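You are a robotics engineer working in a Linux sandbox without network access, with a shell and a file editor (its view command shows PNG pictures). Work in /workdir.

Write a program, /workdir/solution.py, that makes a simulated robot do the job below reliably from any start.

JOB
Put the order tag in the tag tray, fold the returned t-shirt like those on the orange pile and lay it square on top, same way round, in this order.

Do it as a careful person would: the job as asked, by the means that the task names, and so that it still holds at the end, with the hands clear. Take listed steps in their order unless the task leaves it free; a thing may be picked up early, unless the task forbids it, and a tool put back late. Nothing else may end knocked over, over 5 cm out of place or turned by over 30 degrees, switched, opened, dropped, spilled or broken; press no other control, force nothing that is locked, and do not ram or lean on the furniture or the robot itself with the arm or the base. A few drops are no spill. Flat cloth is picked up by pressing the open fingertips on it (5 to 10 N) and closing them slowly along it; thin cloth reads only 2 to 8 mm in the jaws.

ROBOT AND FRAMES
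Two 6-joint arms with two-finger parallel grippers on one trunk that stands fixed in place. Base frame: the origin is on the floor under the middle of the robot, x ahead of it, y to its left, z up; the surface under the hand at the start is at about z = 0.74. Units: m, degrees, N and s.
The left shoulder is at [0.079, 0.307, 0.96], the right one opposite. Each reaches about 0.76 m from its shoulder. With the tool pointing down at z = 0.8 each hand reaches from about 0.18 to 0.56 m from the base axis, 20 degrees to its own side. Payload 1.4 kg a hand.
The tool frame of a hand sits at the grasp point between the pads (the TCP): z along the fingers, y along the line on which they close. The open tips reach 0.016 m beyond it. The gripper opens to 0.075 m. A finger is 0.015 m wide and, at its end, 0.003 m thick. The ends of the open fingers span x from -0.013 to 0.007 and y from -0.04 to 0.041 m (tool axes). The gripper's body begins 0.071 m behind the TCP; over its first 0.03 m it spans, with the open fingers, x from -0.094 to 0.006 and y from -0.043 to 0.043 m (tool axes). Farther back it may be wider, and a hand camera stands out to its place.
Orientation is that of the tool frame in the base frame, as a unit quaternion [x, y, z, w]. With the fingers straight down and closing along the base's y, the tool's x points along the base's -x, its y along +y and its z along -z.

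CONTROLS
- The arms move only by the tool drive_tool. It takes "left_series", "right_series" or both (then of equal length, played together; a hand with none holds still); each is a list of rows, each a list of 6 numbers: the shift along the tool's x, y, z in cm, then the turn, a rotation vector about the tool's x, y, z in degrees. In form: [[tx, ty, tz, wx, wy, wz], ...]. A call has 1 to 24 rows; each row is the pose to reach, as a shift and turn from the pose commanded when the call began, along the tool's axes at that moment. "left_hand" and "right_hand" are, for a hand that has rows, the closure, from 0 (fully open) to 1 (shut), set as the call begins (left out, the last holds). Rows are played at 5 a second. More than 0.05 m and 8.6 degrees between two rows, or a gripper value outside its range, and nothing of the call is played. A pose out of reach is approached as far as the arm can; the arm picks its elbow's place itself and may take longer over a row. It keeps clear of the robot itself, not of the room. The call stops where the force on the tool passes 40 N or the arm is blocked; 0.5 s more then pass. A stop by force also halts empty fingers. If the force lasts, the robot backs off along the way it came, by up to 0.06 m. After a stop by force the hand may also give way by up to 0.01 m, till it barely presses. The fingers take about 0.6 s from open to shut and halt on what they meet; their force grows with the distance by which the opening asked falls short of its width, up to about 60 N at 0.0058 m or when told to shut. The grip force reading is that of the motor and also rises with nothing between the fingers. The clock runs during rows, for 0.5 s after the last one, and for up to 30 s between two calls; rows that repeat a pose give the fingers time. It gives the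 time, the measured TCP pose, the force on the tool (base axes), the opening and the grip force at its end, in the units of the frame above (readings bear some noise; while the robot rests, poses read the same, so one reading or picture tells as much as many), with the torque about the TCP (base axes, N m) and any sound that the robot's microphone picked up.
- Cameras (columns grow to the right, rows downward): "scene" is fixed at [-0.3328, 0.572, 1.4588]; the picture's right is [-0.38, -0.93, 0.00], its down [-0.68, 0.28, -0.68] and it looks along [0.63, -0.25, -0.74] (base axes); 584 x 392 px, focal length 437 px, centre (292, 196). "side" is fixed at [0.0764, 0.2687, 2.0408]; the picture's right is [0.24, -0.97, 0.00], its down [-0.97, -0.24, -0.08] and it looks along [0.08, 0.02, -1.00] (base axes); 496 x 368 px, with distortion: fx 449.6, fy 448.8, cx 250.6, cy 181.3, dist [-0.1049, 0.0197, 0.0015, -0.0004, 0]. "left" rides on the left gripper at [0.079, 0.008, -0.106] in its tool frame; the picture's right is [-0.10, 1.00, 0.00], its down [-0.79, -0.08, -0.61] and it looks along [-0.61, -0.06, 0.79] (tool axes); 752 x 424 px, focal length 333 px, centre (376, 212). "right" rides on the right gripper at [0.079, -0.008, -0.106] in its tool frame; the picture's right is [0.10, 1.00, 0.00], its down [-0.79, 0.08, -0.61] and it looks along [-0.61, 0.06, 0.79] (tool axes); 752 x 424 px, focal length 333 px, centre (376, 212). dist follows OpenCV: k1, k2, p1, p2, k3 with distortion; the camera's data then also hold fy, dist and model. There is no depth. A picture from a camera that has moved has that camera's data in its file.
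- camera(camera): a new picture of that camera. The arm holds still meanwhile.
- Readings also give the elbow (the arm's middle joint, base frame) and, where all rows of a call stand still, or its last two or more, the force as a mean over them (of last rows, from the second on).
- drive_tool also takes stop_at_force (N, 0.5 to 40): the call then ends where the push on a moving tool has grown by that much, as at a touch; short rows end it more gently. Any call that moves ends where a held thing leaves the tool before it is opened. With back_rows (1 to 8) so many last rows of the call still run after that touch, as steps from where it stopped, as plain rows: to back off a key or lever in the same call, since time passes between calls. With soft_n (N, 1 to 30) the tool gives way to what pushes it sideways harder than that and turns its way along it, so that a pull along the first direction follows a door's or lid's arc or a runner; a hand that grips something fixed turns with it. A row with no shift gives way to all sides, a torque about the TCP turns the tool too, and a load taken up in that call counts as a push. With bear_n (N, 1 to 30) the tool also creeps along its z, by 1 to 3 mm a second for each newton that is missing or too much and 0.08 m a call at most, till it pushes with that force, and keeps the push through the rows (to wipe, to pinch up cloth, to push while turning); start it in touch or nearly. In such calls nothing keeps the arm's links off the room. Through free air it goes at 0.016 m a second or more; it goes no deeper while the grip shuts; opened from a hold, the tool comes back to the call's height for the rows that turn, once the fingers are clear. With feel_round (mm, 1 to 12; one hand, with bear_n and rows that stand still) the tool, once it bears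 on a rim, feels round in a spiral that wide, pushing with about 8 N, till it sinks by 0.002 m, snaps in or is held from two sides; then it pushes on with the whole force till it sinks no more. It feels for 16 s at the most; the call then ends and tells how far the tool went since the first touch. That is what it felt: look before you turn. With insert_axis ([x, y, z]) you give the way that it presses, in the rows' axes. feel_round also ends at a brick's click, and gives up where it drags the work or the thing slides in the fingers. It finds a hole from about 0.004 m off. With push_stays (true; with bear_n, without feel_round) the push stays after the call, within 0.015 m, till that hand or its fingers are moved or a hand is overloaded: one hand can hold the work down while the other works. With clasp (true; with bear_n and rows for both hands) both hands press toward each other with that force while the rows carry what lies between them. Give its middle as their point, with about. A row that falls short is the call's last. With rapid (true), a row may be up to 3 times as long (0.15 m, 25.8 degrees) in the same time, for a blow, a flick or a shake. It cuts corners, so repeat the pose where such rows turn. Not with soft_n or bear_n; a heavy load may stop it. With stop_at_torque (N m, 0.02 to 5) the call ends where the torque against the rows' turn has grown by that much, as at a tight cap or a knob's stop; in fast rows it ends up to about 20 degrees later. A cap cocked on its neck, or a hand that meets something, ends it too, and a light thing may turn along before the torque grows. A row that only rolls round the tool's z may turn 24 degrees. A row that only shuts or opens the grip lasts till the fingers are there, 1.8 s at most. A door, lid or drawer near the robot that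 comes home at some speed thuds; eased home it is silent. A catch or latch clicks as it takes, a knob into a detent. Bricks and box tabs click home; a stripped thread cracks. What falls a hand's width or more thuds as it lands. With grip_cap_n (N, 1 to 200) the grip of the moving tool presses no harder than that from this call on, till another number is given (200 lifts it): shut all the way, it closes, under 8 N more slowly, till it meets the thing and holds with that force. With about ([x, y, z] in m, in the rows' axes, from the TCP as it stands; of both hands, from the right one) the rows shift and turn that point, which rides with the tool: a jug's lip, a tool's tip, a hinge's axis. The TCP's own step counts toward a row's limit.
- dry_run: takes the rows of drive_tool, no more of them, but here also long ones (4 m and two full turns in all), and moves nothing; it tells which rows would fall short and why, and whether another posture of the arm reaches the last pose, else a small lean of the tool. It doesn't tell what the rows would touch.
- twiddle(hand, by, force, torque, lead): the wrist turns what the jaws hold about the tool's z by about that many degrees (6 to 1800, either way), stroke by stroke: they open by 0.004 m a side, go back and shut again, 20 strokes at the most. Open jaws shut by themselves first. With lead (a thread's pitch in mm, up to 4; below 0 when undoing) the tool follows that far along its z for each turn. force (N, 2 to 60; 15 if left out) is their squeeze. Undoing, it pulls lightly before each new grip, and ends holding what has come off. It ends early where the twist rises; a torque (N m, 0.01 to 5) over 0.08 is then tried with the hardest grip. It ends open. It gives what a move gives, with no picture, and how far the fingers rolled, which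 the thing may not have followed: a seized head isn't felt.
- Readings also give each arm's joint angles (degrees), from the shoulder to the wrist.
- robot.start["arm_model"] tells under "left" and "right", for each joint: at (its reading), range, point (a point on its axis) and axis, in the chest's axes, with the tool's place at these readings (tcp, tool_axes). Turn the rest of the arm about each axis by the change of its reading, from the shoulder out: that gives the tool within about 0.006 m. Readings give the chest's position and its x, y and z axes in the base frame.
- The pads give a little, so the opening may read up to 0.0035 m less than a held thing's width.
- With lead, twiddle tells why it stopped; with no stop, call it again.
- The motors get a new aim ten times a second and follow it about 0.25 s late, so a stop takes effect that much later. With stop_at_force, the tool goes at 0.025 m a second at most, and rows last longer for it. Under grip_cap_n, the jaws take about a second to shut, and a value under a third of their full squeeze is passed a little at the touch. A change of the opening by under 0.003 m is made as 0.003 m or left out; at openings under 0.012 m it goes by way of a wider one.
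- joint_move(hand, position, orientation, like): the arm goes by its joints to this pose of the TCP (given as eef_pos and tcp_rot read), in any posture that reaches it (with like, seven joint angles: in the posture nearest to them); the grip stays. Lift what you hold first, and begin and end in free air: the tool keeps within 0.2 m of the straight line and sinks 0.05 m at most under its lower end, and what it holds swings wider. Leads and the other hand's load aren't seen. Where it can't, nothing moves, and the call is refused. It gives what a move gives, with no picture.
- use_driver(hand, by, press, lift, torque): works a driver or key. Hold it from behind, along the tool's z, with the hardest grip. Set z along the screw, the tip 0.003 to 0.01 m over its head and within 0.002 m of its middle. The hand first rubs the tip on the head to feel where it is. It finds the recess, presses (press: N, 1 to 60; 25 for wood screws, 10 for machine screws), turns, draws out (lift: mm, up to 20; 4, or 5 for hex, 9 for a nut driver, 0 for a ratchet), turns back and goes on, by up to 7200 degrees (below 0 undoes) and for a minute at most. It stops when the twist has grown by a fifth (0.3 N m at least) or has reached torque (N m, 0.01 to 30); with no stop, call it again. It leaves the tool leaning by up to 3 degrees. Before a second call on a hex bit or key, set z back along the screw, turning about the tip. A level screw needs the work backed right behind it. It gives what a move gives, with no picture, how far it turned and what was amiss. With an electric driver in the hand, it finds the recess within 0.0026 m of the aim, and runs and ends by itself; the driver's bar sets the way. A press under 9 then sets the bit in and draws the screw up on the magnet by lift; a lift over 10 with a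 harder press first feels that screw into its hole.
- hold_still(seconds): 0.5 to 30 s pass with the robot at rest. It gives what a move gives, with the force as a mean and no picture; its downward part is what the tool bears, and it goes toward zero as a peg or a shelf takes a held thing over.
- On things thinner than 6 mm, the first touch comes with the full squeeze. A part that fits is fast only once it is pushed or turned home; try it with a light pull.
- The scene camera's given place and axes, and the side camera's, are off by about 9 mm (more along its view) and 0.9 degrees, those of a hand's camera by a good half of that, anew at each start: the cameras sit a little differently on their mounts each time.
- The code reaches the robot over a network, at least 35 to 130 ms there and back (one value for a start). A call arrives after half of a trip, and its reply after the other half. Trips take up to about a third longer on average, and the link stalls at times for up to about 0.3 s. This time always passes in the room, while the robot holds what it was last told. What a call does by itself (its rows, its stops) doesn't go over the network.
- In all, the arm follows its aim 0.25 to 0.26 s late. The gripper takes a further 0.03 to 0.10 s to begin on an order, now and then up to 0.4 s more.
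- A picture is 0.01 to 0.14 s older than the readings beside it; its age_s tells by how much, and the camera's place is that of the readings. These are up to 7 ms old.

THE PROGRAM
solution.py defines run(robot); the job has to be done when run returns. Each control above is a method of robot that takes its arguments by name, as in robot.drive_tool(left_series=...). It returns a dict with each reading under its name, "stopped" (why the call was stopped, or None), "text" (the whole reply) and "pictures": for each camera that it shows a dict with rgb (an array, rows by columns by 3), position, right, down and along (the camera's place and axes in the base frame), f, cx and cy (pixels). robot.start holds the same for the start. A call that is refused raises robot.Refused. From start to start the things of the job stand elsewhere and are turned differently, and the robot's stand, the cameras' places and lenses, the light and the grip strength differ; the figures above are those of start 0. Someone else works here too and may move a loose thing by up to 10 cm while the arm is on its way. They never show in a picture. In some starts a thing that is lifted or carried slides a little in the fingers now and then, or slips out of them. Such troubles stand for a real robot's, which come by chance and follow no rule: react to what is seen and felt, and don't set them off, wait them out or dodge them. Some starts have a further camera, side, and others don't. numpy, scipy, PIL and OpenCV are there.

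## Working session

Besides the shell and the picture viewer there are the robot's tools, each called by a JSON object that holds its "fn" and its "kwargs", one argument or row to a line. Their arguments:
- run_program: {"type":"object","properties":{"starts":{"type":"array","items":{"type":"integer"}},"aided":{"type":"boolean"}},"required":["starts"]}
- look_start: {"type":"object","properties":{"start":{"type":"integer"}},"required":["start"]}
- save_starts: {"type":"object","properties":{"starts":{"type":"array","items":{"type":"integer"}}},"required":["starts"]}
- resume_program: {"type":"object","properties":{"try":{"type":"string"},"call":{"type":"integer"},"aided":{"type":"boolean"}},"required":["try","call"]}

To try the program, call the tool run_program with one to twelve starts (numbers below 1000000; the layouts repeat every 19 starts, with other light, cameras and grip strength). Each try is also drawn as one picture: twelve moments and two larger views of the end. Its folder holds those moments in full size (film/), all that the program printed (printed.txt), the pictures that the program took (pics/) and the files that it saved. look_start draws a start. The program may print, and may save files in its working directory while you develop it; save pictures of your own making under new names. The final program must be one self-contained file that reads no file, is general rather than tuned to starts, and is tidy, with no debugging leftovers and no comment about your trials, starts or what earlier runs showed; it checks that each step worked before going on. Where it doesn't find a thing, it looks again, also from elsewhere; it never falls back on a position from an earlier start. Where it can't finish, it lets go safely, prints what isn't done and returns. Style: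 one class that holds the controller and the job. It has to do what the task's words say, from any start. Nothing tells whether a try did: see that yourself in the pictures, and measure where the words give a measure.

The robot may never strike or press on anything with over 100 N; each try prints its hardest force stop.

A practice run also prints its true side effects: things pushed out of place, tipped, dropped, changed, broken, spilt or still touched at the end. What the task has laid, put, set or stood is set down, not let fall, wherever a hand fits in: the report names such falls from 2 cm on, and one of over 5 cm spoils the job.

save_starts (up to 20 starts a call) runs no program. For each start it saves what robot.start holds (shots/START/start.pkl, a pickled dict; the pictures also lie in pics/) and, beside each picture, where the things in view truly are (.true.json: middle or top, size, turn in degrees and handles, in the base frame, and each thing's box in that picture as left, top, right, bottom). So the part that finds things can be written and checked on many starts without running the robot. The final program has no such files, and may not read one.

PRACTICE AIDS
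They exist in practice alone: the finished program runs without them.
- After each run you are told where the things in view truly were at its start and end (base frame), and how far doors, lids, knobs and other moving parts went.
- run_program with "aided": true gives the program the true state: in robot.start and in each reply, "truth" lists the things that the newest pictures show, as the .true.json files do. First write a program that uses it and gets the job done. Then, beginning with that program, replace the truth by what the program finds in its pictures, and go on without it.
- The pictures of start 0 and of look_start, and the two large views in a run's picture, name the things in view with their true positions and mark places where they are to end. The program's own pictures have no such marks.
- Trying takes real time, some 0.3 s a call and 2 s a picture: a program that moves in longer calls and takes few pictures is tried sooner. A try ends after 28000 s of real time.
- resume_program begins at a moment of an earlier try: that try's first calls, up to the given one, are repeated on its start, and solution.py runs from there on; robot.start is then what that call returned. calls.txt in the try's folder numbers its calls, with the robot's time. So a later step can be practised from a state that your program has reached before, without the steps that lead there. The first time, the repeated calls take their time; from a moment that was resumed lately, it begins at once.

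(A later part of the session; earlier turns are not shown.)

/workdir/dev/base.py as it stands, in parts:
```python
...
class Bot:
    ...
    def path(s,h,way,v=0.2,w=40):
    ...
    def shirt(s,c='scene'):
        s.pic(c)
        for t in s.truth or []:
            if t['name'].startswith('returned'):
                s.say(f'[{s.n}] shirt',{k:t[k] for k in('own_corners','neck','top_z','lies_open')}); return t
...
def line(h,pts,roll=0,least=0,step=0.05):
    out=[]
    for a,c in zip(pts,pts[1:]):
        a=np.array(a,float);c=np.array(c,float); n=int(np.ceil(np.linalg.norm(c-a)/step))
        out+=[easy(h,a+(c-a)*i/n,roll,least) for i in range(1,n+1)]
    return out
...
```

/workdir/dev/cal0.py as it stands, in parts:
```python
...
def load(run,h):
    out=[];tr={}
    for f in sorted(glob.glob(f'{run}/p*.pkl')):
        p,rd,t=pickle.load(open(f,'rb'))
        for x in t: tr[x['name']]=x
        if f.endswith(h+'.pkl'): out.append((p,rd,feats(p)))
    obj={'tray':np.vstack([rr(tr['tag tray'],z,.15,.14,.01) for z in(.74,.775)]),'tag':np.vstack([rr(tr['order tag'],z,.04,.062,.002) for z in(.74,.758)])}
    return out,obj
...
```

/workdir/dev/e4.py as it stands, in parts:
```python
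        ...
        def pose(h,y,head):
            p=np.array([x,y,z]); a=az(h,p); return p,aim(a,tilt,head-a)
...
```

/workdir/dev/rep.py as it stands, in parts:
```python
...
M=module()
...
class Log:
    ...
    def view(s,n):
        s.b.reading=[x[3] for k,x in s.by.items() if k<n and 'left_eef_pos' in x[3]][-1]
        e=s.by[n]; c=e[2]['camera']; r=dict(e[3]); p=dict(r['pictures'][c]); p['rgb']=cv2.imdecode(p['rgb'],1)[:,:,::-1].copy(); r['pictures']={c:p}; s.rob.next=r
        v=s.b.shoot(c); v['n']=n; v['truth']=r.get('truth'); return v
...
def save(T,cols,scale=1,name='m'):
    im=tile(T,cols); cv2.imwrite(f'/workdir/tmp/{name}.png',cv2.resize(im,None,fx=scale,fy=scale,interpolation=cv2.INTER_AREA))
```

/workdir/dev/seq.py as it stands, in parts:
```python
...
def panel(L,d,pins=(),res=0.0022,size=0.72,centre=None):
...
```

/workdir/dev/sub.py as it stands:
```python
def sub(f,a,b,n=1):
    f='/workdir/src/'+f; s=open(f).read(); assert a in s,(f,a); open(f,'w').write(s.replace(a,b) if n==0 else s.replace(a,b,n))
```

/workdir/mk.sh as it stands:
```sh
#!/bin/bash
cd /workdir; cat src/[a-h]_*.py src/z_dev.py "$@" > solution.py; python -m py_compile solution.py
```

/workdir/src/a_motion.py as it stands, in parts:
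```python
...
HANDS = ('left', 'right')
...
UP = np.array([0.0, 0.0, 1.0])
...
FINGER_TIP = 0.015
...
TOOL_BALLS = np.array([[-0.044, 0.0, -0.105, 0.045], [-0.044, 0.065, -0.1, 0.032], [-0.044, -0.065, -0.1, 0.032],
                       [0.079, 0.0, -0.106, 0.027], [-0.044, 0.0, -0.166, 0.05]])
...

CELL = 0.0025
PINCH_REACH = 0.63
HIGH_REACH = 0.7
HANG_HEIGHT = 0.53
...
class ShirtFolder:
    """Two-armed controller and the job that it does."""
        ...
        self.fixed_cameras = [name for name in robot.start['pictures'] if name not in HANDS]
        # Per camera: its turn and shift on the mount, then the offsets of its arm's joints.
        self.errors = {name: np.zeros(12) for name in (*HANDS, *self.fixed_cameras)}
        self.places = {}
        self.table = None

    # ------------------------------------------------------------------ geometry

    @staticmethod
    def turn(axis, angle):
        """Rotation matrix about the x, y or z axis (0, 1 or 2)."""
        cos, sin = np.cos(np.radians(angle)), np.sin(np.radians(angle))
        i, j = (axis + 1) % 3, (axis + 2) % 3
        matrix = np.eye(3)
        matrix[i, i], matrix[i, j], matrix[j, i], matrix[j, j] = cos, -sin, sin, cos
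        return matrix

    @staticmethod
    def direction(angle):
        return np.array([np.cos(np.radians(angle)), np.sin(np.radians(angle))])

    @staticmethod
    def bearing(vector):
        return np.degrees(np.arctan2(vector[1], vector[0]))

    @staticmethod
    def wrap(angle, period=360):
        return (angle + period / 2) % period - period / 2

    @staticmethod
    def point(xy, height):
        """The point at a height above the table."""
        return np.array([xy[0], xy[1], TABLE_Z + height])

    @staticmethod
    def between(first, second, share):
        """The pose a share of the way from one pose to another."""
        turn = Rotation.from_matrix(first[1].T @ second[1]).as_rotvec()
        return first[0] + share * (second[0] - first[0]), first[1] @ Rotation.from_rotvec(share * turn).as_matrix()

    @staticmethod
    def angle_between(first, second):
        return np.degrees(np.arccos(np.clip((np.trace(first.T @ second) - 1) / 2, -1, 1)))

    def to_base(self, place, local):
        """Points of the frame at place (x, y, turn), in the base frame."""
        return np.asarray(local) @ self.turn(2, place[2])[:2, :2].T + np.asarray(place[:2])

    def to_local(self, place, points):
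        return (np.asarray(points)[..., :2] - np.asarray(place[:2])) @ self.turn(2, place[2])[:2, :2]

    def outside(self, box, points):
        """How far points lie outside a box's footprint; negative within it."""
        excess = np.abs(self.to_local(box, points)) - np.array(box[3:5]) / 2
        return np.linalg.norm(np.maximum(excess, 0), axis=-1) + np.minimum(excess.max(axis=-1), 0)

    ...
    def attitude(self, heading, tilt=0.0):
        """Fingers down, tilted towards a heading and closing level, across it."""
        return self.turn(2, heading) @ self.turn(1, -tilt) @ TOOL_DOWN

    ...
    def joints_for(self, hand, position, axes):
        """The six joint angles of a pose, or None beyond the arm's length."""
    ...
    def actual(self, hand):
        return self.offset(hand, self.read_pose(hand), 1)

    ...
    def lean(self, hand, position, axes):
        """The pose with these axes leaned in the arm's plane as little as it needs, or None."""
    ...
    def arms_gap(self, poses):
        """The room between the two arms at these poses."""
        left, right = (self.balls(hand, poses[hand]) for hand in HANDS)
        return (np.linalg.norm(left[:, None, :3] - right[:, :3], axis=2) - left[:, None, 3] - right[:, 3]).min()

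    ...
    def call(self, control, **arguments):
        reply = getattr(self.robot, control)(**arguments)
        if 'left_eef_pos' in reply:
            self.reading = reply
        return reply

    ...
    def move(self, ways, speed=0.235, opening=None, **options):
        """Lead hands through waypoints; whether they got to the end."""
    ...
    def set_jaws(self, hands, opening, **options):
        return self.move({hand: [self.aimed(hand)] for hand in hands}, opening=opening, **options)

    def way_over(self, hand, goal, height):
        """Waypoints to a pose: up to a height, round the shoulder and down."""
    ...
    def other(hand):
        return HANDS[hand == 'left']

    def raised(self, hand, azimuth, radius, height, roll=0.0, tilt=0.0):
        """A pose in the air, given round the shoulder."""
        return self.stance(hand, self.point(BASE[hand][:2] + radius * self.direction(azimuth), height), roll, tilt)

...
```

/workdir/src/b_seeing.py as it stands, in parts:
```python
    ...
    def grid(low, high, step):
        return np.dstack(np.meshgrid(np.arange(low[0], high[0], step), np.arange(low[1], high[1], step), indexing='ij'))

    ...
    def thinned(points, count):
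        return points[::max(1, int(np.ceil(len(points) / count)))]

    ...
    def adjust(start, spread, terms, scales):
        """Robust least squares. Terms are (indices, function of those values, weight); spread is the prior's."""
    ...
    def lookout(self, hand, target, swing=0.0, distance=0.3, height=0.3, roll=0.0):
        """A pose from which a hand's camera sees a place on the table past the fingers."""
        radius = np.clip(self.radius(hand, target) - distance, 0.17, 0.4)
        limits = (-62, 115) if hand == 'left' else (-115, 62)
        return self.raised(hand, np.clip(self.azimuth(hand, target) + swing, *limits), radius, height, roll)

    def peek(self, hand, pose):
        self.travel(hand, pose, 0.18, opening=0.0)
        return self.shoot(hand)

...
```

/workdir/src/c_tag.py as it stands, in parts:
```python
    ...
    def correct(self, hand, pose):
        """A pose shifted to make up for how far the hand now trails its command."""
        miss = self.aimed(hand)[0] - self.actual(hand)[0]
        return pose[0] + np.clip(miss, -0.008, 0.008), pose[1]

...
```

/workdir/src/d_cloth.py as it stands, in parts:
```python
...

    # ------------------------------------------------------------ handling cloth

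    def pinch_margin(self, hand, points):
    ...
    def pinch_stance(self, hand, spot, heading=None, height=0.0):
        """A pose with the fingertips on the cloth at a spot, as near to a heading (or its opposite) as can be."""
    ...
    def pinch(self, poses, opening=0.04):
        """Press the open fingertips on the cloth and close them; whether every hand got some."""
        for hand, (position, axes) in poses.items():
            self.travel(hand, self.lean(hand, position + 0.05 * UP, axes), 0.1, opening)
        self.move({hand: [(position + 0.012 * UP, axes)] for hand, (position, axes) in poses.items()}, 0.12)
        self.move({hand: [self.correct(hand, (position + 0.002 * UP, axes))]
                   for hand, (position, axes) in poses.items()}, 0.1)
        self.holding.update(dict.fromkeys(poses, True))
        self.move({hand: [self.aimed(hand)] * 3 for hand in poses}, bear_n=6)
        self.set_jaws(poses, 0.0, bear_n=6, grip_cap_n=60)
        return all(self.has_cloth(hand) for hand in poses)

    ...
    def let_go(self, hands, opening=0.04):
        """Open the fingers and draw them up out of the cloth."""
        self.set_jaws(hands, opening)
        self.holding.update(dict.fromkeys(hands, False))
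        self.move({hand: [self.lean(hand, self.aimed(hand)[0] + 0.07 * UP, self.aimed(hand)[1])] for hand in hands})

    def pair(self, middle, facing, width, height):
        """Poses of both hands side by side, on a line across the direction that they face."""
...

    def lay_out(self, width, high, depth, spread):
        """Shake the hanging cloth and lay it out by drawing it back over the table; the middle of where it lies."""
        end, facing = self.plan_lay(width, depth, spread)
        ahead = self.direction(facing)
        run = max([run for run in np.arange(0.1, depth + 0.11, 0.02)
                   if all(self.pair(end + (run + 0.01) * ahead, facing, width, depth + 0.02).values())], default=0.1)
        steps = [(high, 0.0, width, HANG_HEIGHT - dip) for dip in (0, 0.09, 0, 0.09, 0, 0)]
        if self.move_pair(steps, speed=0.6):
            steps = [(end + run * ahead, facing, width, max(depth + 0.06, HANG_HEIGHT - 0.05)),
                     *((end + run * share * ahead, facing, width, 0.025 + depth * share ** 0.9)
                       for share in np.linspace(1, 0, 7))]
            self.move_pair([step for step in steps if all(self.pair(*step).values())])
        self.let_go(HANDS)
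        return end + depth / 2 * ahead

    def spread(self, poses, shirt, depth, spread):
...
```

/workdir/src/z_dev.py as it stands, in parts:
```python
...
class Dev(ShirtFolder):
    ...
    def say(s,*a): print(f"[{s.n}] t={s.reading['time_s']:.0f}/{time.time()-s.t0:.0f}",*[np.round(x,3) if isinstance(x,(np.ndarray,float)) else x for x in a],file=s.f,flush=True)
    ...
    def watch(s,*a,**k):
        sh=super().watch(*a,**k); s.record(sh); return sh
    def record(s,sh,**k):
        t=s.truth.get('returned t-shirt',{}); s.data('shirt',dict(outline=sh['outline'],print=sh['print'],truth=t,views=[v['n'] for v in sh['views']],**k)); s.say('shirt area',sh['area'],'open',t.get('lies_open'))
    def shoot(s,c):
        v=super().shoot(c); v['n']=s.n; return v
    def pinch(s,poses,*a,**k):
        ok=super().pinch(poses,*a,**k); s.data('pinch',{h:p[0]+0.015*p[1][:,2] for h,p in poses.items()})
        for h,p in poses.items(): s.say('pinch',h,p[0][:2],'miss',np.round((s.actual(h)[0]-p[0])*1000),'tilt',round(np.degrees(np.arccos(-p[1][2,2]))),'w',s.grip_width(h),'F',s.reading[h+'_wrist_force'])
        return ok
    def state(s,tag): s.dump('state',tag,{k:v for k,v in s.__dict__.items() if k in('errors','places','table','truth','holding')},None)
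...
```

```bash
cd /workdir; export OMP_NUM_THREADS=1; python - <<'E'
import sys; sys.path.insert(0,'dev')
from sub import sub
sub('a_motion.py','''CELL = 0.0025
''','''# Half the outline of the spread t-shirt: along it from the hem, and across it from its middle line.
HALF_SHIRT = np.array([[0.0, 0.157], [0.25, 0.157], [0.248, 0.2], [0.338, 0.234], [0.385, 0.125], [0.432, 0.052]])
SHIRT = np.vstack([HALF_SHIRT, [[0.423, 0.0]], HALF_SHIRT[::-1] * [1, -1]])
SHIRT_LENGTH = 0.432

CELL = 0.0025
''')
sub('d_cloth.py','''        run = max([run for run in np.arange(0.1, depth + 0.11, 0.02)
                   if all(self.pair(end + (run + 0.01) * ahead, facing, width, depth + 0.02).values())], default=0.1)
''','''        run = max([run for run in np.arange(0.1, depth + 0.06, 0.01)
                   if all(self.pair(end + (run + 0.01) * ahead, facing, width, depth + 0.02).values())], default=0.1)
''')
sub('d_cloth.py','''            steps = [(end + run * ahead, facing, width, max(depth + 0.06, HANG_HEIGHT - 0.05)),
                     *((end + run * share * ahead, facing, width, 0.025 + depth * share ** 0.9)
                       for share in np.linspace(1, 0, 7))]
''','''            steps = [(end + run * ahead, facing, width, HANG_HEIGHT - 0.04),
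                     *((end + along * ahead, facing, width, height) for along, height in self.descent(run, depth))]
''')
sub('d_cloth.py','''    def lay_out(self''','''    @staticmethod
    def descent(run, length):
        """Distances from the end and heights by which a hand lays down cloth that hangs from it."""
        return [(run, length + 0.02), *np.linspace((run - 0.012, length - 0.01), (0.025, 0.028), 6), (0.0, 0.02)]

    def lay_out(self''')
sub('d_cloth.py','''    # ------------------------------------------------------------ handling cloth
''','''    @staticmethod
    def beyond(polygon, points):
        """How far points lie outside a polygon; negative within it."""
        edges = np.roll(polygon, -1, axis=0) - polygon
        spans = np.asarray(points)[..., None, :] - polygon
        shares = np.clip((spans * edges).sum(axis=-1) / (edges ** 2).sum(axis=-1), 0, 1)
        distances = np.linalg.norm(spans - shares[..., None] * edges, axis=-1).min(axis=-1)
        angles = np.degrees(np.arctan2(spans[..., 1], spans[..., 0]))
        winding = ShirtFolder.wrap(np.roll(angles, -1, axis=-1) - angles).sum(axis=-1)
        return np.where(np.abs(winding) > 180, -distances, distances)

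    def match(self, shirt, polygon, turns=range(0, 360, 6)):
        """The place (x, y, turn) at which a pattern's outline best agrees with the cloth's."""
        step, centre = 4 * CELL, polygon.mean(axis=0)
        cloth = cv2.resize(shirt['mask'].astype(np.float32), None, fx=0.25, fy=0.25, interpolation=cv2.INTER_AREA)
        distance = self.beyond(polygon - centre, self.grid((-0.4, -0.4), (0.405, 0.405), step)) / step
        kernel = (-distance * np.exp(-distance ** 2 / 3) + 0.05 * (distance < 0)).astype(np.float32)
        best = (-np.inf, None)
        for turn in turns:
            turned = cv2.warpAffine(kernel, cv2.getRotationMatrix2D((40, 40), -float(turn), 1), kernel.shape)
            score = cv2.filter2D(cloth, -1, turned, borderType=cv2.BORDER_CONSTANT)
            if score.max() > best[0]:
                spot = shirt['grid'][0, 0] + step * (np.array(np.unravel_index(score.argmax(), score.shape)) + 0.375)
                best = score.max(), [*self.to_base((*spot, turn), -centre), turn]
        outline = self.thinned(shirt['outline'], 250)
        terms = [(np.arange(3), lambda place: 1000 * self.beyond(polygon, self.to_local(place, outline)), 0.05)]
        return self.adjust(best[1], np.array([0.02, 0.02, 5]), terms, np.geomspace(15, 5, 6))

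    # ------------------------------------------------------------ handling cloth
''')
E
./mk.sh; cat > tmp/t1.py <<'E'
import sys; sys.path.insert(0,'/workdir/dev')
from seq import *
import time
T=[]
for d in sorted(glob.glob('/workdir/runs/013_start*')):
    L=Log(d,-1); L.name=d.split('start')[-1]; b=L.b
    for n,t,x in L.data:
        if t=='shirt' and x['truth']['lies_open']>0.4:
            G=b.grid((-0.1,-0.9),(1.0,0.8),M.CELL); o=np.round((x['outline']-G[0,0])/M.CELL).astype('i4')[:,::-1]
            sh=dict(grid=G,mask=cv2.fillPoly(np.zeros(G.shape[:2],'u1'),[o.copy()],1)>0,outline=x['outline'])
            t0=time.time(); p=b.match(sh,M.SHIRT); x['model']=b.to_base(p,M.SHIRT); T.append(panel(L,x,res=0.003,size=0.72))
print(time.time()-t0,len(T)); save(T,8)
E
python tmp/t1.py
```

```text
0.20329952239990234 24
```

View /workdir/tmp/m.png

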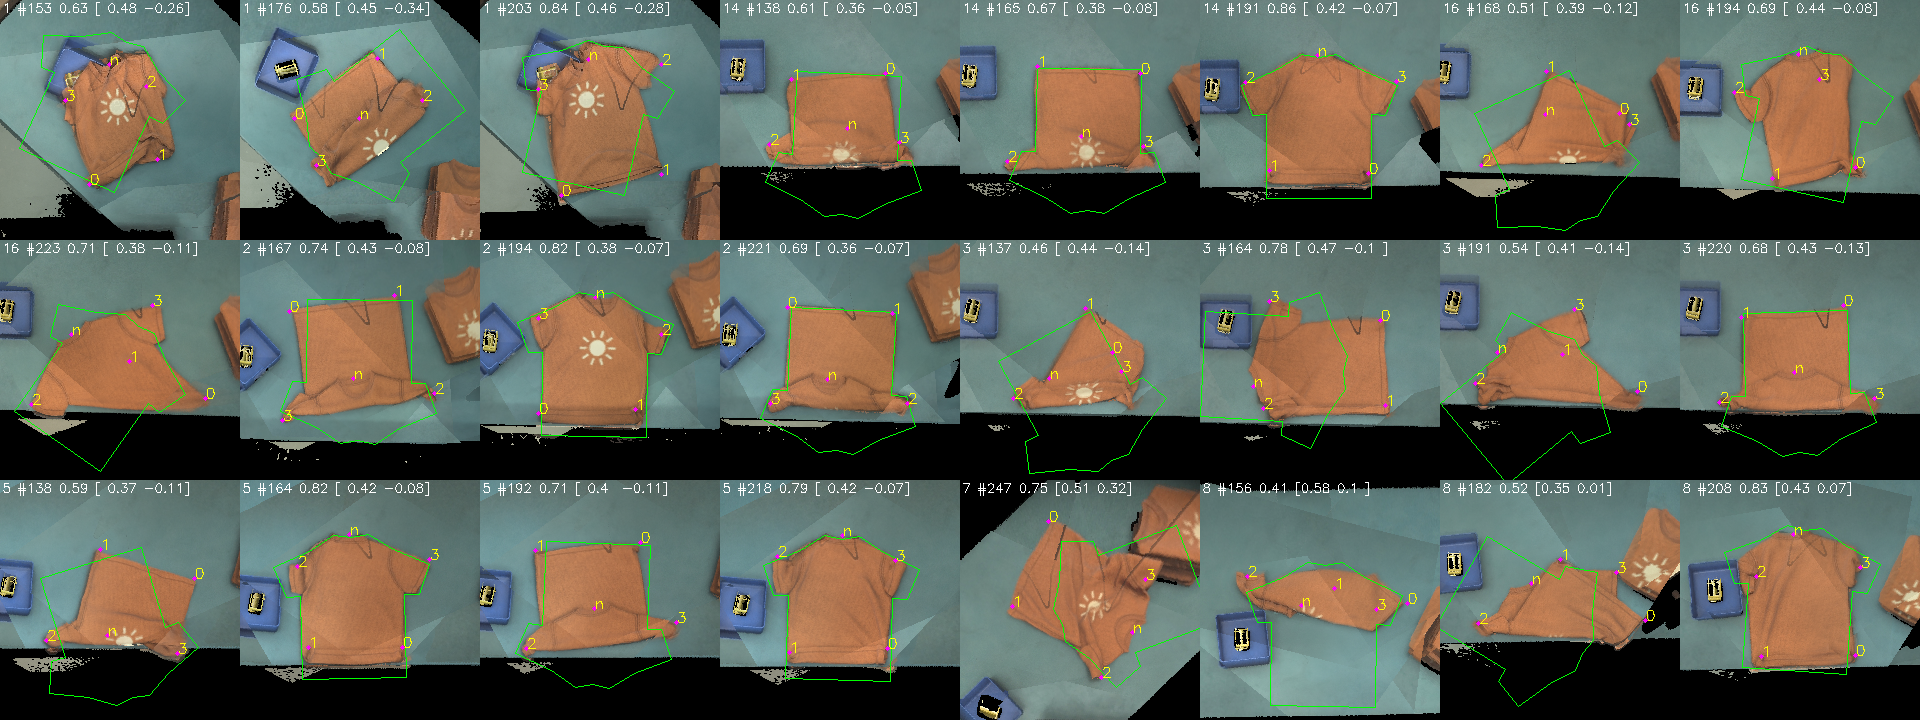

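```bash
cd /workdir; export OMP_NUM_THREADS=1; cat > src/e_fold.py <<'E'

    # ------------------------------------------------------------------- folding

    def arc(self, hand, pose, goal, axes=None, rise=0.42, rest=0.012):
        """Waypoints that take pinched cloth over to a goal as if it turned on a hinge half way."""
        start = pose[0] + FINGER_TIP * pose[1][:, 2]
        span, way = np.linalg.norm(goal - start[:2]), []
        for share, lift in ((0.04, 0.2), (0.2, 0.65), (0.4, 1.0), (0.6, 1.0), (0.8, 0.6), (1.0, 0.0)):
            turned = self.between(pose, (pose[0], pose[1] if axes is None else axes), share)[1]
            tip = self.point(start[:2] + share * (goal - start[:2]), rest * share ** 0.5 + lift * rise * span)
            way.append(self.lean(hand, tip - FINGER_TIP * turned[:, 2], turned))
        return way
E
cat >> src/z_dev.py <<'E'
def restore(s,errors,places,table):
    s.errors={k:np.array(v) for k,v in errors.items()}; s.places={k:np.array(v) for k,v in places.items()}; s.table=np.array(table)
    s.fixed_cameras=[k for k in errors if k not in HANDS]; s.state('restored')
E
cat > dev/st.py <<'E'
from rep import *
b=Log('/workdir/runs/'+sys.argv[1],-1).b; r=lambda d:{k:np.round(v,4).tolist() for k,v in d.items()}
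print('STATE=',(r(b.errors),r(b.places),np.round(b.table,4).tolist()))
E
python dev/st.py 013_start14 > src/s14.py
cat > src/x3.py <<'E'
def look(s,mid,tag,poly=None):
    sh=ShirtFolder.watch(s,mid); p=s.match(sh,poly) if poly is not None else None
    s.record(sh,tag=tag,model=s.to_base(p,poly) if poly is not None else None); return sh,p
def main(s):
    restore(s,*STATE); s.holding=dict.fromkeys(HANDS,True)
    mid=s.lay_out(0.292,np.array([0.46,-0.1]),0.425,0.42)
    sh,p=look(s,mid,'laid',SHIRT); s.say('place',p); mid=sh['middle']; W=0.088
    for side,hand in((1,'left'),(-1,'right')):
        for u,v in((0.31,0.205),(0.02,0.14)):
            a,g=s.to_base(p,[(u,side*v),(u,side*(2*W-v))])
            if side==1:
                P=s.pinch_stance(hand,a,p[2]); end=None
            else:
                hd=p[2]+90; A=s.attitude(hd,25); P=s.lean(hand,s.point(a,0)-FINGER_TIP*A[:,2],A); end=s.attitude(hd,-30)
                P=P or s.pinch_stance(hand,a,hd)
            if s.pinch({hand:P},0.035):
                s.move({hand:s.arc(hand,P,g,end)},0.15)
            s.shoot(s.other(hand)); s.let_go([hand],0.025); look(s,mid,f'{hand} {u}')
    A=s.to_base(p,[(0.018,0.07),(0.018,-0.07)]); G=s.to_base(p,[(0.405,0.07),(0.405,-0.07)])
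    P={}
    for h,a,sd in zip(HANDS,A,(1,-1)):
        X=s.attitude(p[2]-90*sd,25); P[h]=s.lean(h,s.point(a,0)-FINGER_TIP*X[:,2],X)
    s.say('gap',s.arms_gap(P))
    if s.pinch(P,0.035):
        s.move({h:s.arc(h,P[h],g,rest=0.018) for h,g in zip(HANDS,G)},0.15)
    s.let_go(HANDS,0.025); look(s,mid,'half')
E
./mk.sh src/s14.py src/x3.py; python - <<'E'
import sys; sys.path.insert(0,'dev')
from rep import *
L=Log('runs/013_start14',-1); b=L.b; p=(0.21,-0.06,0); W=.088
for side,hand in((1,'left'),(-1,'right')):
  for u,v in((0.31,0.205),(0.04,0.14)):
    a,g=b.to_base(p,[(u,side*v),(u,side*(2*W-v))]); hd=90;A=b.attitude(hd,25)
    P=b.pinch_stance(hand,a,0) if side==1 else b.lean(hand,b.point(a,0)-.015*A[:,2],A)
    print(P and P[1][:,2],P and [x and np.round(x[1][:,2],2) for x in b.arc(hand,P,g,None if side==1 else b.attitude(hd,-30))])
P={}
for h,a,sd in zip(M.HANDS,b.to_base(p,[(0.04,0.07),(0.04,-0.07)]),(1,-1)):
    X=b.attitude(p[2]-90*sd,25); P[h]=b.lean(h,b.point(a,0)-.015*X[:,2],X)
print(P,b.arms_gap(P))
E
```

```text
[ 0.07   0.    -0.998] [array([ 0.07,  0.  , -1.  ]), array([ 0.13, -0.03, -0.99]), array([ 0.22, -0.08, -0.97]), array([ 0.3 , -0.15, -0.94]), array([ 0.34, -0.2 , -0.92]), array([ 0.38, -0.26, -0.89])]
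[-0.242  0.    -0.97 ] [array([-0.24,  0.  , -0.97]), array([-0.24,  0.  , -0.97]), array([-0.24,  0.  , -0.97]), array([-0.24,  0.  , -0.97]), array([-0.24,  0.  , -0.97]), array([-0.24,  0.  , -0.97])]
[-0.157  0.413 -0.897] [array([-0.15,  0.38, -0.91]), array([-0.13,  0.23, -0.96]), array([-0.07,  0.06, -1.  ]), array([ 0.09, -0.08, -0.99]), array([ 0.23, -0.19, -0.95]), array([ 0.43, -0.24, -0.87])]
[-0.144  0.352 -0.925] [array([-0.14,  0.32, -0.94]), array([-0.15,  0.16, -0.98]), array([-0.15, -0.04, -0.99]), array([-0.17, -0.26, -0.95]), array([-0.19, -0.49, -0.85]), array([-0.15, -0.67, -0.73])]
{'left': (array([0.25 , 0.016, 0.754]), array([[-0.049,  0.988, -0.147],
       [ 0.979,  0.018, -0.204],
       [-0.199, -0.153, -0.968]])), 'right': (array([ 0.25 , -0.136,  0.754]), array([[-0.057, -0.987, -0.147],
       [-0.955,  0.011,  0.296],
       [-0.29 ,  0.158, -0.944]]))} 0.007790926832082795
```

```bash
cd /workdir; sed -i 's/X=s.attitude(p\[2\]-90\*sd,25)/X=s.attitude(p[2]-90*sd,33)/' src/x3.py; ./mk.sh src/s14.py src/x3.py
```

```text
(no output)
```

{"fn": "resume_program", "kwargs": {
  "try": "013_start14",
  "call": 174,
  "aided": true
}}

```text
start 14: the program ran to its end; ended at 387 s after 100 calls; force stops 1, the hardest at 40 N; side effects: none; picture: runs/014_start14/film.png
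truly, at the start (base frame, m): order tag middle [0.307, 0.264, 0.749], turned -46.0 degrees; tray top [0.52, 0.24, 0.744], turned -90.0 degrees; returned t-shirt middle [0.52, -0.15, 0.762], its own corners (two of the hem, then the upper outer ends) [[0.465, -0.158, 0.743], [0.525, -0.146, 0.742], [0.533, -0.219, 0.741], [0.51, -0.027, 0.741]], the middle of its top edge [0.574, -0.13, 0.742], 22% lying open; tag tray middle [0.52, 0.24, 0.757], turned -90.0 degrees; folded orange t-shirt middle [0.431, -0.463, 0.792], turned -66.0 degrees; folded orange t-shirt middle [0.437, -0.473, 0.771], turned -65.0 degrees; folded orange t-shirt middle [0.44, -0.463, 0.75], turned -68.0 degrees
truly, at the end (base frame, m): order tag middle [0.518, 0.245, 0.753], turned -96.0 degrees; tray top [0.52, 0.24, 0.744], turned -90.0 degrees; returned t-shirt middle [0.454, -0.079, 0.751], its own corners (two of the hem, then the upper outer ends) [[0.345, -0.197, 0.75], [0.349, 0.043, 0.754], [0.547, -0.096, 0.756], [0.546, -0.086, 0.786]], the middle of its top edge [0.637, -0.081, 0.742], 45% lying open; folded orange t-shirt middle [0.431, -0.463, 0.792], turned -66.0 degrees; folded orange t-shirt middle [0.437, -0.473, 0.771], turned -65.0 degrees; folded orange t-shirt middle [0.44, -0.463, 0.75], turned -68.0 degrees; ear plug box middle [0.38, 0.773, 0.783], turned -88.0 degrees
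```

```bash
cd /workdir; export OMP_NUM_THREADS=1; cat runs/014_start14/trace.txt | cut -c1-170; cd dev; python seq.py 014 14 None 0.0012 0.56
```

```text
[17] t=274/52 shirt area 0.132 open 0.87
[17] t=274/52 place [ 0.21  -0.089  0.426]
[22] t=282/68 pinch left [0.517 0.119] miss [-1.  2. -5.] tilt 4 w 0.002 F [0.8, 0.7, 7.3]
[38] t=302/97 shirt area 0.103 open 0.69
[43] t=309/103 pinch left [0.235 0.051] miss [-1. -1.  2.] tilt 24 w 0.0 F [2.2, 1.8, 5.9]
[58] t=326/121 shirt area 0.103 open 0.69
[63] t=339/153 pinch right [ 0.521 -0.291] miss [-3. -4. -5.] tilt 0 w 0.004 F [-1.4, 0.6, 6.2]
[80] t=363/190 shirt area 0.066 open 0.45
[83] t=369/193 STOP stopped in row 1 (right hand): the force on the tool passed its limit at 40 N (the readings are from after the stop); the commanded pose is now the me
[83] t=369/193 SHORT right cmd [ 0.231 -0.237  0.758] read [ 0.232 -0.238  0.763] 0.206 [0.3, -1.1, 2.8]
[85] t=371/194 pinch right [ 0.231 -0.235] miss [ 0. -0.  5.] tilt 26 w 0.0 F [0.2, 1.0, 1.1]
[100] t=387/205 shirt area 0.066 open 0.45
[100] t=387/205 Traceback (most recent call last):
  File "solution.py", line 1057, in run
    try: main(s)
         ~~~~^^^
  File "solution.py", line 1086, in main
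    s.say('gap',s.arms_gap(P))
                ~~~~~~~~~~^^^
  File "solution.py", line 224, in arms_gap
    left, right = (self.balls(hand, poses[hand]) for hand in HANDS)
    ^^^^^^^^^^^
  File "solution.py", line 224, in <genexpr>
    left, right = (self.balls(hand, poses[hand]) for hand in HANDS)
                   ~~~~~~~~~~^^^^^^^^^^^^^^^^^^^
  File "solution.py", line 217, in balls
    elbow, forearm, _ = self.chain(hand, self.joints_for(hand, *pose))
                                         ~~~~~~~~~~~~~~~^^^^^^^^^^^^^
TypeError: Value after * must be an iterable, not NoneType

[100] t=387/205 end
```

View /workdir/tmp/m.png

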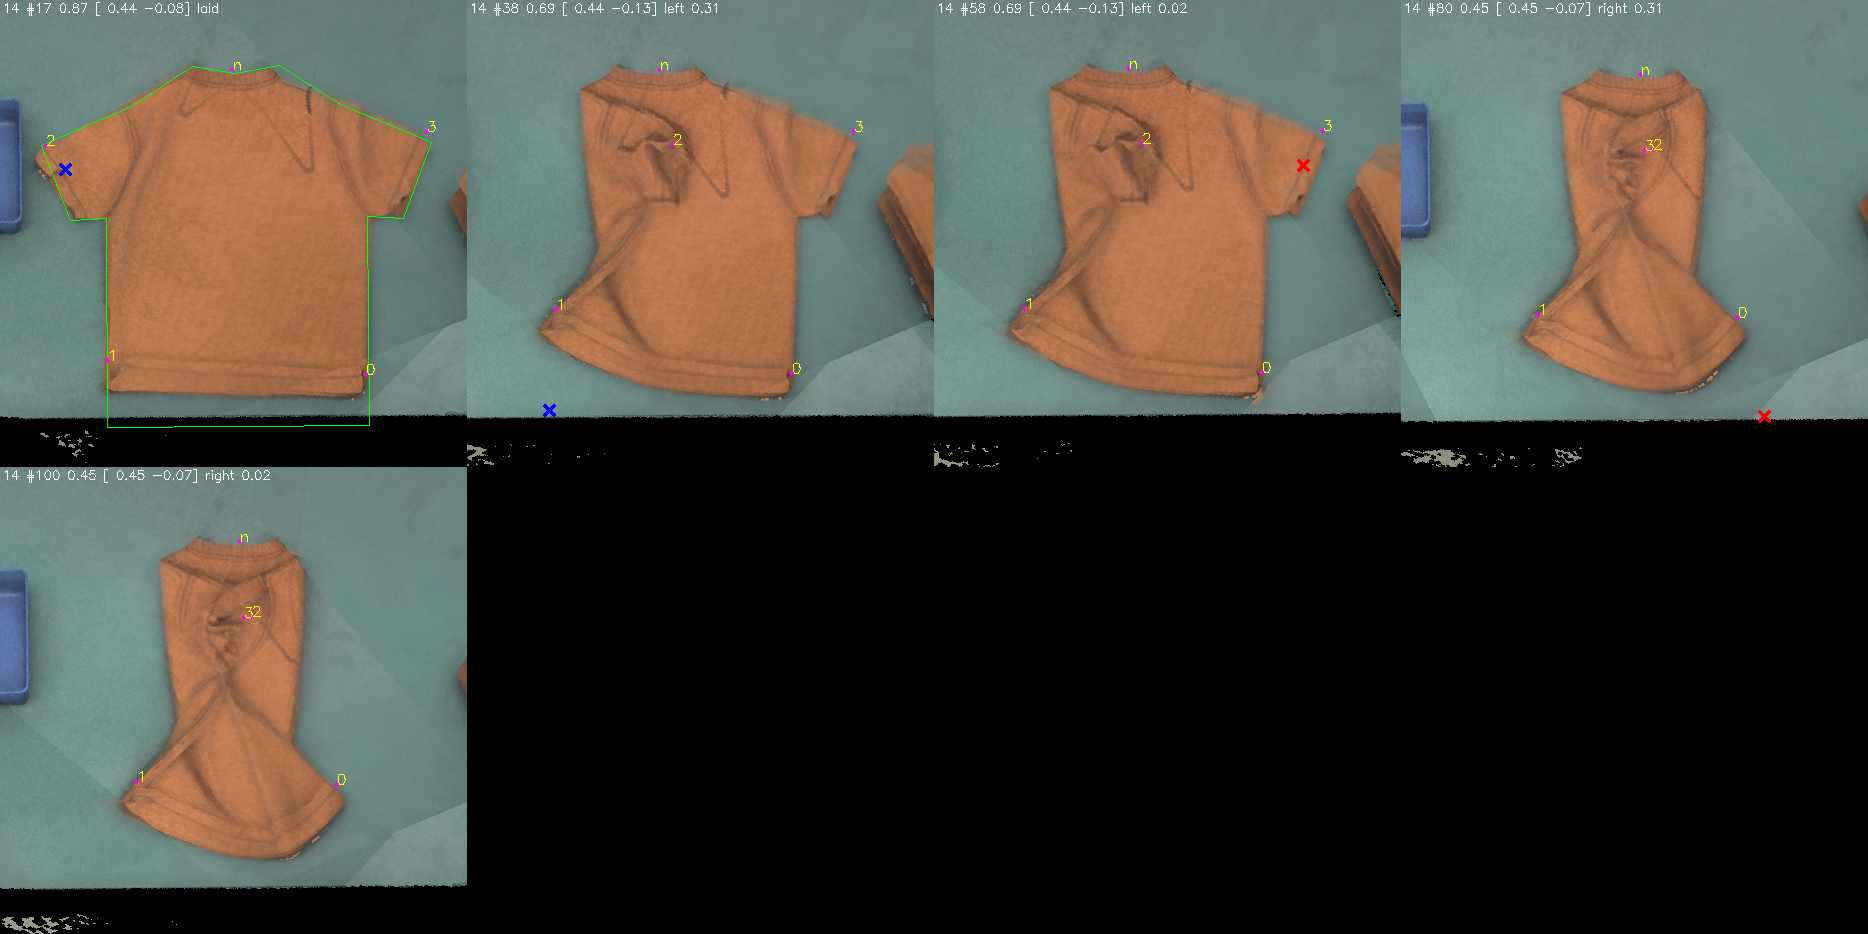

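```bash
cd /workdir; export OMP_NUM_THREADS=1; python - <<'E'
import sys; sys.path.insert(0,'dev')
from rep import *
L=Log('runs/014_start14',-1); b=L.b
for n in range(81,87):
    e=L.by[n]; r=e[3]
    print(n,np.array(r['right_eef_pos']),r['right_joint angles'],r['right_wrist_force'],r['right_wrist_torque'],r['stopped'])
b.reading=L.by[83][3]; p=b.actual('right'); print(p); c=p[0]+M.TOOL_BALLS[:,:3]@p[1].T; print(c, b.outside(M.MOUNTING_PLATE,c), b.errors['right'], b.joints_for('right',*p))
import pickle; st=pickle.load(open('shots/14/start.pkl','rb')); print([ (j['range']) for j in st['arm_model']['right']['joints']] if 'joints' in st['arm_model']['right'] else st['arm_model']['right'])
save([L.view(n)['rgb'][:,:,::-1] for n in L.shots if n in (24,25,26,65,66,67,86,87)],2,0.8)
E
```

```text
81 [ 0.231 -0.24   0.806] [13.6, 10.1, 0.0, 138.5, 44.0, 69.7, -74.5] [0.1, -0.2, 1.5] [0.01, 0.03, -0.05] None
82 [ 0.233 -0.239  0.768] [13.7, 18.3, 0.0, 140.5, 33.8, 69.6, -74.4] [0.4, 0.0, 0.5] [-0.01, 0.02, 0.01] None
83 [ 0.232 -0.238  0.763] [14.0, 19.4, 0.0, 140.8, 32.4, 69.6, -74.4] [0.3, -1.1, 2.8] [-0.01, -0.07, 0.0] stopped in row 1 (right hand): the force on the tool passed its limit at 40 N (the readings are from after the stop); the commanded pose is now the measured one
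84 [ 0.232 -0.238  0.762] [14.1, 19.4, 0.0, 140.9, 32.3, 69.7, -74.3] [1.3, -0.6, 7.3] [0.0, -0.16, -0.02] None
85 [ 0.232 -0.238  0.761] [14.2, 19.7, 0.0, 141.0, 31.8, 69.8, -74.3] [0.2, 1.0, 1.1] [-0.03, 0.0, 0.0] NoneTraceback (most recent call last):
  File "<stdin>", line 6, in <module>
KeyError: 'right_eef_pos'
```

```bash
cd /workdir; export OMP_NUM_THREADS=1; python - <<'E'
import sys; sys.path.insert(0,'dev')
from rep import *
L=Log('runs/014_start14',-1); b=L.b
b.reading=L.by[83][3]; p=b.actual('right'); print(p); c=p[0]+M.TOOL_BALLS[:,:3]@p[1].T; print(c, b.outside(M.MOUNTING_PLATE,c), b.errors['right'], b.joints_for('right',*p))
print('cam',p[0]+p[1]@[0.079,-0.008,-0.106])
save([L.view(n)['rgb'][:,:,::-1] for n in L.shots if n in (24,25,26,65,66,67,86,87)],2,0.9)
E
```

```text
(array([ 0.231, -0.235,  0.761]), array([[-0.108, -0.948, -0.301],
       [-0.952,  0.011,  0.307],
       [-0.288,  0.319, -0.903]]))
[[ 0.267 -0.226  0.868]
 [ 0.204 -0.223  0.884]
 [ 0.328 -0.225  0.843]
 [ 0.254 -0.343  0.834]
 [ 0.286 -0.244  0.923]] [0.103 0.04  0.163 0.09  0.121] [-0.186 -0.423 -0.107  0.005  0.003 -0.002 -0.174  1.361 -0.763  0.519  1.295  0.864] [ 13.799  20.594 140.24   32.778  21.693  75.254]
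cam [ 0.262 -0.343  0.831]
```

View /workdir/tmp/m.png

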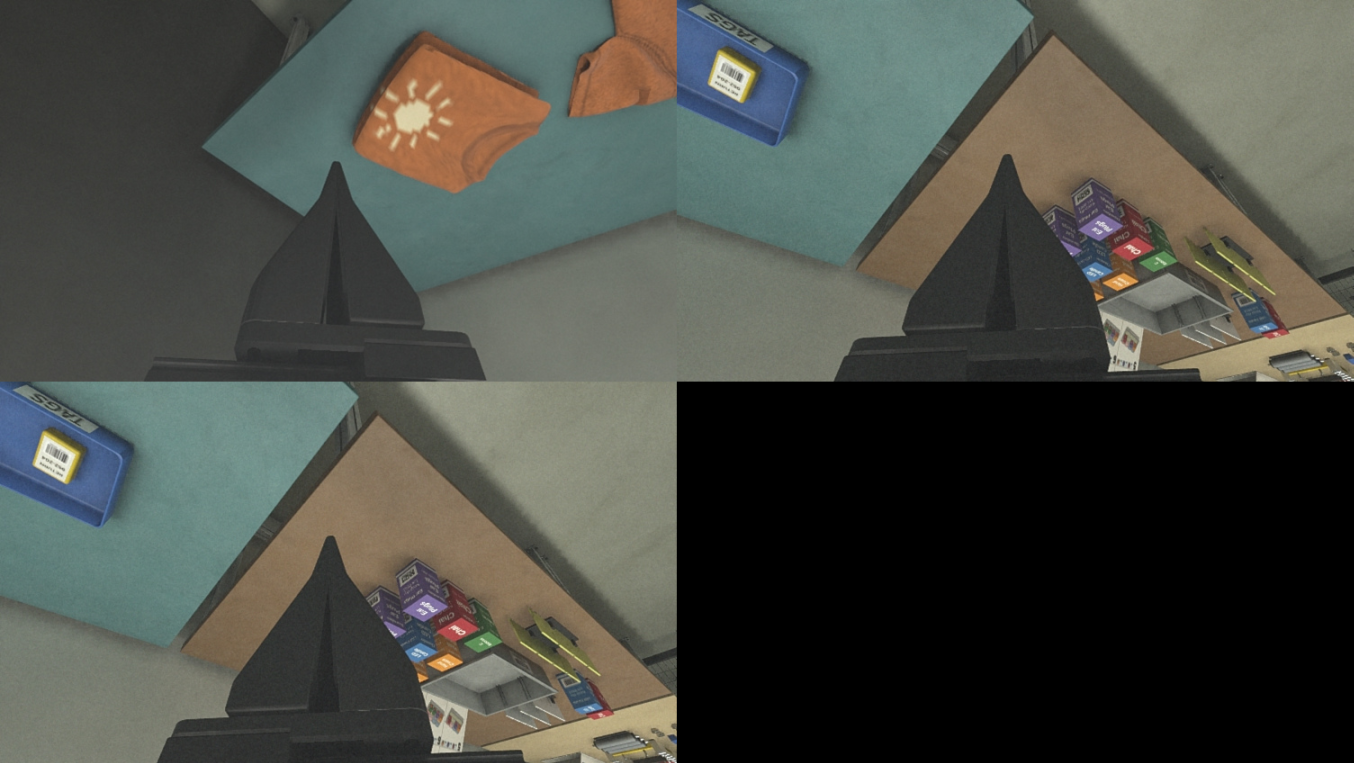

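```bash
cd /workdir; export OMP_NUM_THREADS=1; python - <<'E'
import sys; sys.path.insert(0,'dev')
from sub import sub
sub('a_motion.py','''SHIRT_LENGTH = 0.432
''','''SHIRT_LENGTH = 0.432
FOLD_AT = 0.0915  # from the middle line to the folded sides
COLLAR_END = np.array([[0.405, FOLD_AT], [0.432, 0.052], [0.423, 0.0], [0.432, -0.052], [0.405, -FOLD_AT]])
STRIP = np.vstack([[0.0, FOLD_AT], COLLAR_END, [0.0, -FOLD_AT]])
PACKET = np.vstack([[0.212, FOLD_AT], COLLAR_END, [0.212, -FOLD_AT]])
''')
sub('d_cloth.py','''self.correct(hand, (position + 0.002 * UP, axes))''','''self.correct(hand, (position + 0.005 * UP, axes))''')
sub('d_cloth.py','''(position + 0.012 * UP, axes)''','''(position + 0.014 * UP, axes)''')
sub('d_cloth.py','''    @staticmethod
    def beyond(''','''    def edge_near(self, shirt, spot):
        """The point of the cloth's edge that is nearest to a spot, and the way into the cloth there."""
        outline = shirt['outline']
        index = np.linalg.norm(outline - spot, axis=1).argmin()
        piece = outline[np.arange(index - 6, index + 7) % len(outline)]
        middle = piece.mean(axis=0)
        along, inward = np.linalg.svd(piece - middle)[2]
        near = shirt['points'][np.linalg.norm(shirt['points'] - middle, axis=1) < 0.02]
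        return middle + along * (along @ (outline[index] - middle)), inward * np.sign(inward @ (near.mean(axis=0) - middle))

    @staticmethod
    def beyond(''')
E
cat > src/e_fold.py <<'E'

    # ------------------------------------------------------------------- folding

    def fold_poses(self, hand, spot, goal, heading, rest):
        """Poses from a pinch at a spot over to a goal, as if the cloth turned on a hinge half way; or None."""
        first = self.pinch_stance(hand, spot, heading)
        if first is None:
            return None
        last = self.pinch_stance(hand, goal, self.bearing(first[1][:, 1]) - 90, rest)
        if last is None:
            return None
        rise = 0.42 * np.linalg.norm(goal - spot) * UP
        way = [self.lean(hand, position + lift * rise, axes) for share, lift in (
            (0.04, 0.2), (0.2, 0.65), (0.4, 1.0), (0.6, 1.0), (0.8, 0.6)) for position, axes in [self.between(first, last, share)]]
        return [first, *way, last] if all(way) else None

    def fold_over(self, ways, opening=0.035, wipe=0.03):
        """Pinch the cloth, turn it over, and stroke its end flat on letting go."""
        held = self.pinch({hand: way[0] for hand, way in ways.items()}, opening)
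        if held:
            held = self.move({hand: way[1:] for hand, way in ways.items()}, 0.15)
            self.set_jaws(ways, 0.025)
            strokes = {}
            for hand, way in ways.items():
                onward = (way[-1][0] - way[0][0]) * [1, 1, 0]
                strokes[hand] = [self.lean(hand, way[-1][0] + wipe * onward / np.linalg.norm(onward), way[-1][1]) or way[-1]]
            self.move(strokes, 0.1)
        self.let_go(ways, 0.025)
        return held
E
cat > src/x3.py <<'E'
def look(s,mid,tag,poly=None,turn=None):
    sh=ShirtFolder.watch(s,mid); p=s.match(sh,poly,*([] if turn is None else [turn+np.arange(-12,13,4)])) if poly is not None else None
    s.record(sh,tag=tag,model=s.to_base(p,poly) if poly is not None else None); return sh,p
def main(s):
    restore(s,*STATE)
    sh,p=look(s,np.array([0.35,-0.1]),'start',SHIRT)
    E=sorted([s.edge_near(sh,s.to_base(p,(0,v))) for v in(0.13,-0.13)],key=lambda e:-e[0][1])
    P={h:s.pinch_stance(h,a+0.008*n,s.bearing(n)) for h,(a,n) in zip(HANDS,E)}
    mid=s.spread(P,sh,0.425,0.42)
    sh,p=look(s,mid,'laid',SHIRT); s.say('place',p); mid=sh['middle']; s.state('laid')
    def way(hand,side,u,v,rest):
        a,n=s.edge_near(sh,s.to_base(p,(u,side*v))); a=a+0.016*n; v0=abs(s.to_local(p,a)[1])
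        g=s.to_base(p,(u,side*(2*FOLD_AT-(v-0.016-0.0175)+0.004)))
        return s.fold_poses(hand,a,g,p[2],rest)
    s.fold_over({'left':way('left',1,0.025,0.157,0.012)}); sh,_=look(s,mid,'hem')
    s.fold_over({'left':way('left',1,0.30,0.22,0.012)}); sh,_=look(s,mid,'sleeve')
    W={'left':way('left',-1,0.025,0.157,0.012),'right':way('right',-1,0.30,0.22,0.02)}
    gap=min(s.arms_gap({h:W[h][i] for h in W}) for i in range(7)); s.say('gap',gap)
    if gap>0.01: s.fold_over(W)
    else:
        s.fold_over({'right':way('right',-1,0.025,0.157,0.012)}); s.fold_over({'right':W['right']})
    sh,p=look(s,mid,'strip',STRIP,p[2]); s.state('strip')
    a,n=s.edge_near(sh,s.to_base(p,(0,0)))
    s.fold_over({'right':s.fold_poses('right',a+0.016*n,s.to_base(p,(0.374,0)),p[2]+90,0.025)})
    sh,p=look(s,mid,'packet',PACKET,p[2]); s.state('packet')
    a,n=s.edge_near(sh,s.to_base(p,(0.21,0))); h='right'; P=s.pinch_stance(h,a+0.005*n,p[2]+90); pile=s.places['pile']
    if s.pinch({h:P},0.05):
        ah=s.direction(p[2]); A=P[1]
        s.move({h:[s.lean(h,s.point(a+x*ah,z),A) for x,z in((0.005,0.04),(0.05,0.13),(0.15,0.22),(0.17,0.34))]},0.15)
        s.shoot('scene'); s.peek('left',s.raised('left',-40,0.2,0.3,0,25))
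        B=s.turn(2,pile[2]+180-p[2])@A; end=s.to_base(pile,(-0.09,0)); bh=s.direction(pile[2])
        way=[s.lean(h,s.point(end+x*bh,z+0.065),B) for x,z in [(0.22,0.27)]+s.descent(0.22,0.205)]
        s.move({h:s.way_over(h,way[0],0.33)},0.12); s.shoot('scene'); s.call('hold_still',seconds=1)
        s.move({h:way[1:]},0.1); s.shoot('scene')
    s.let_go([h],0.03)
    s.peek(h,s.lookout(h,pile,0,0.1,0.3)); s.peek(h,s.lookout(h,pile,15,0.25,0.2)); s.shoot('scene')
E
./mk.sh src/s14.py src/x3.py
```

```text
(no output)
```

{"fn": "resume_program", "kwargs": {
  "try": "013_start14",
  "call": 165,
  "aided": true
}}

```text
start 14: the program ran to its end; ended at 455 s after 157 calls; force stops 0; side effects: none; picture: runs/015_start14/film.png
truly, at the start (base frame, m): order tag middle [0.307, 0.264, 0.749], turned -46.0 degrees; tray top [0.52, 0.24, 0.744], turned -90.0 degrees; returned t-shirt middle [0.52, -0.15, 0.762], its own corners (two of the hem, then the upper outer ends) [[0.465, -0.158, 0.743], [0.525, -0.146, 0.742], [0.533, -0.219, 0.741], [0.51, -0.027, 0.741]], the middle of its top edge [0.574, -0.13, 0.742], 22% lying open; tag tray middle [0.52, 0.24, 0.757], turned -90.0 degrees; folded orange t-shirt middle [0.431, -0.463, 0.792], turned -66.0 degrees; folded orange t-shirt middle [0.437, -0.473, 0.771], turned -65.0 degrees; folded orange t-shirt middle [0.44, -0.463, 0.75], turned -68.0 degrees
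truly, at the end (base frame, m): order tag middle [0.518, 0.245, 0.753], turned -96.0 degrees; tray top [0.52, 0.24, 0.744], turned -90.0 degrees; returned t-shirt middle [0.511, -0.378, 0.785], its own corners (two of the hem, then the upper outer ends) [[0.354, -0.531, 0.804], [0.581, -0.441, 0.755], [0.551, -0.299, 0.749], [0.555, -0.389, 0.745]], the middle of its top edge [0.618, -0.317, 0.742], 31% lying open; folded orange t-shirt middle [0.431, -0.463, 0.792], turned -66.0 degrees; folded orange t-shirt middle [0.437, -0.473, 0.771], turned -65.0 degrees; folded orange t-shirt middle [0.44, -0.463, 0.75], turned -68.0 degrees; tag tray middle [0.52, 0.24, 0.757], turned -90.0 degrees
```

```bash
cd /workdir; export OMP_NUM_THREADS=1; cat runs/015_start14/trace.txt | cut -c1-170; cd dev; python seq.py 015 14 None 0.0012 0.56
```

```text
[12] t=242/13 shirt area 0.101 open 0.67
[18] t=253/34 pinch left [0.523 0.025] miss [ 3. -2. -4.] tilt 18 w 0.003 F [-4.7, 1.7, 7.4]
[18] t=253/34 pinch right [ 0.519 -0.234] miss [-0.  1. -5.] tilt 0 w 0.002 F [-3.1, -0.2, 7.0]
[21] t=258/59 taut 0.282
[38] t=285/124 shirt area 0.129 open 0.85
[38] t=285/124 place [ 2.34000e-01 -2.20000e-02  3.49857e+02]
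[43] t=292/139 pinch left [0.301 0.031] miss [-1. -2. -1.] tilt 0 w 0.003 F [1.5, -1.6, 7.4]
[60] t=312/168 shirt area 0.124 open 0.82
[65] t=320/179 pinch left [0.523 0.1  ] miss [ 1. -2. -5.] tilt 8 w 0.002 F [0.2, 0.5, 6.5]
[82] t=341/211 shirt area 0.094 open 0.63
[82] t=341/211 gap -0.012
[87] t=348/225 pinch right [ 0.259 -0.171] miss [-3. -0.  1.] tilt 10 w 0.002 F [0.6, -1.8, 7.8]
[97] t=361/258 pinch right [ 0.511 -0.205] miss [-1. -0. -3.] tilt 0 w 0.003 F [3.7, 1.1, 8.8]
[114] t=386/303 shirt area 0.066 open 0.45
[119] t=395/319 pinch right [ 0.237 -0.037] miss [ 2. -5.  3.] tilt 12 w 0.003 F [0.8, 2.7, 6.8]
[136] t=418/357 shirt area 0.035 open 0.24
[141] t=430/391 pinch right [ 0.398 -0.059] miss [ 9.  0. -3.] tilt 0 w 0.003 F [0.0, 0.1, 6.9]
[157] t=455/470 end
```

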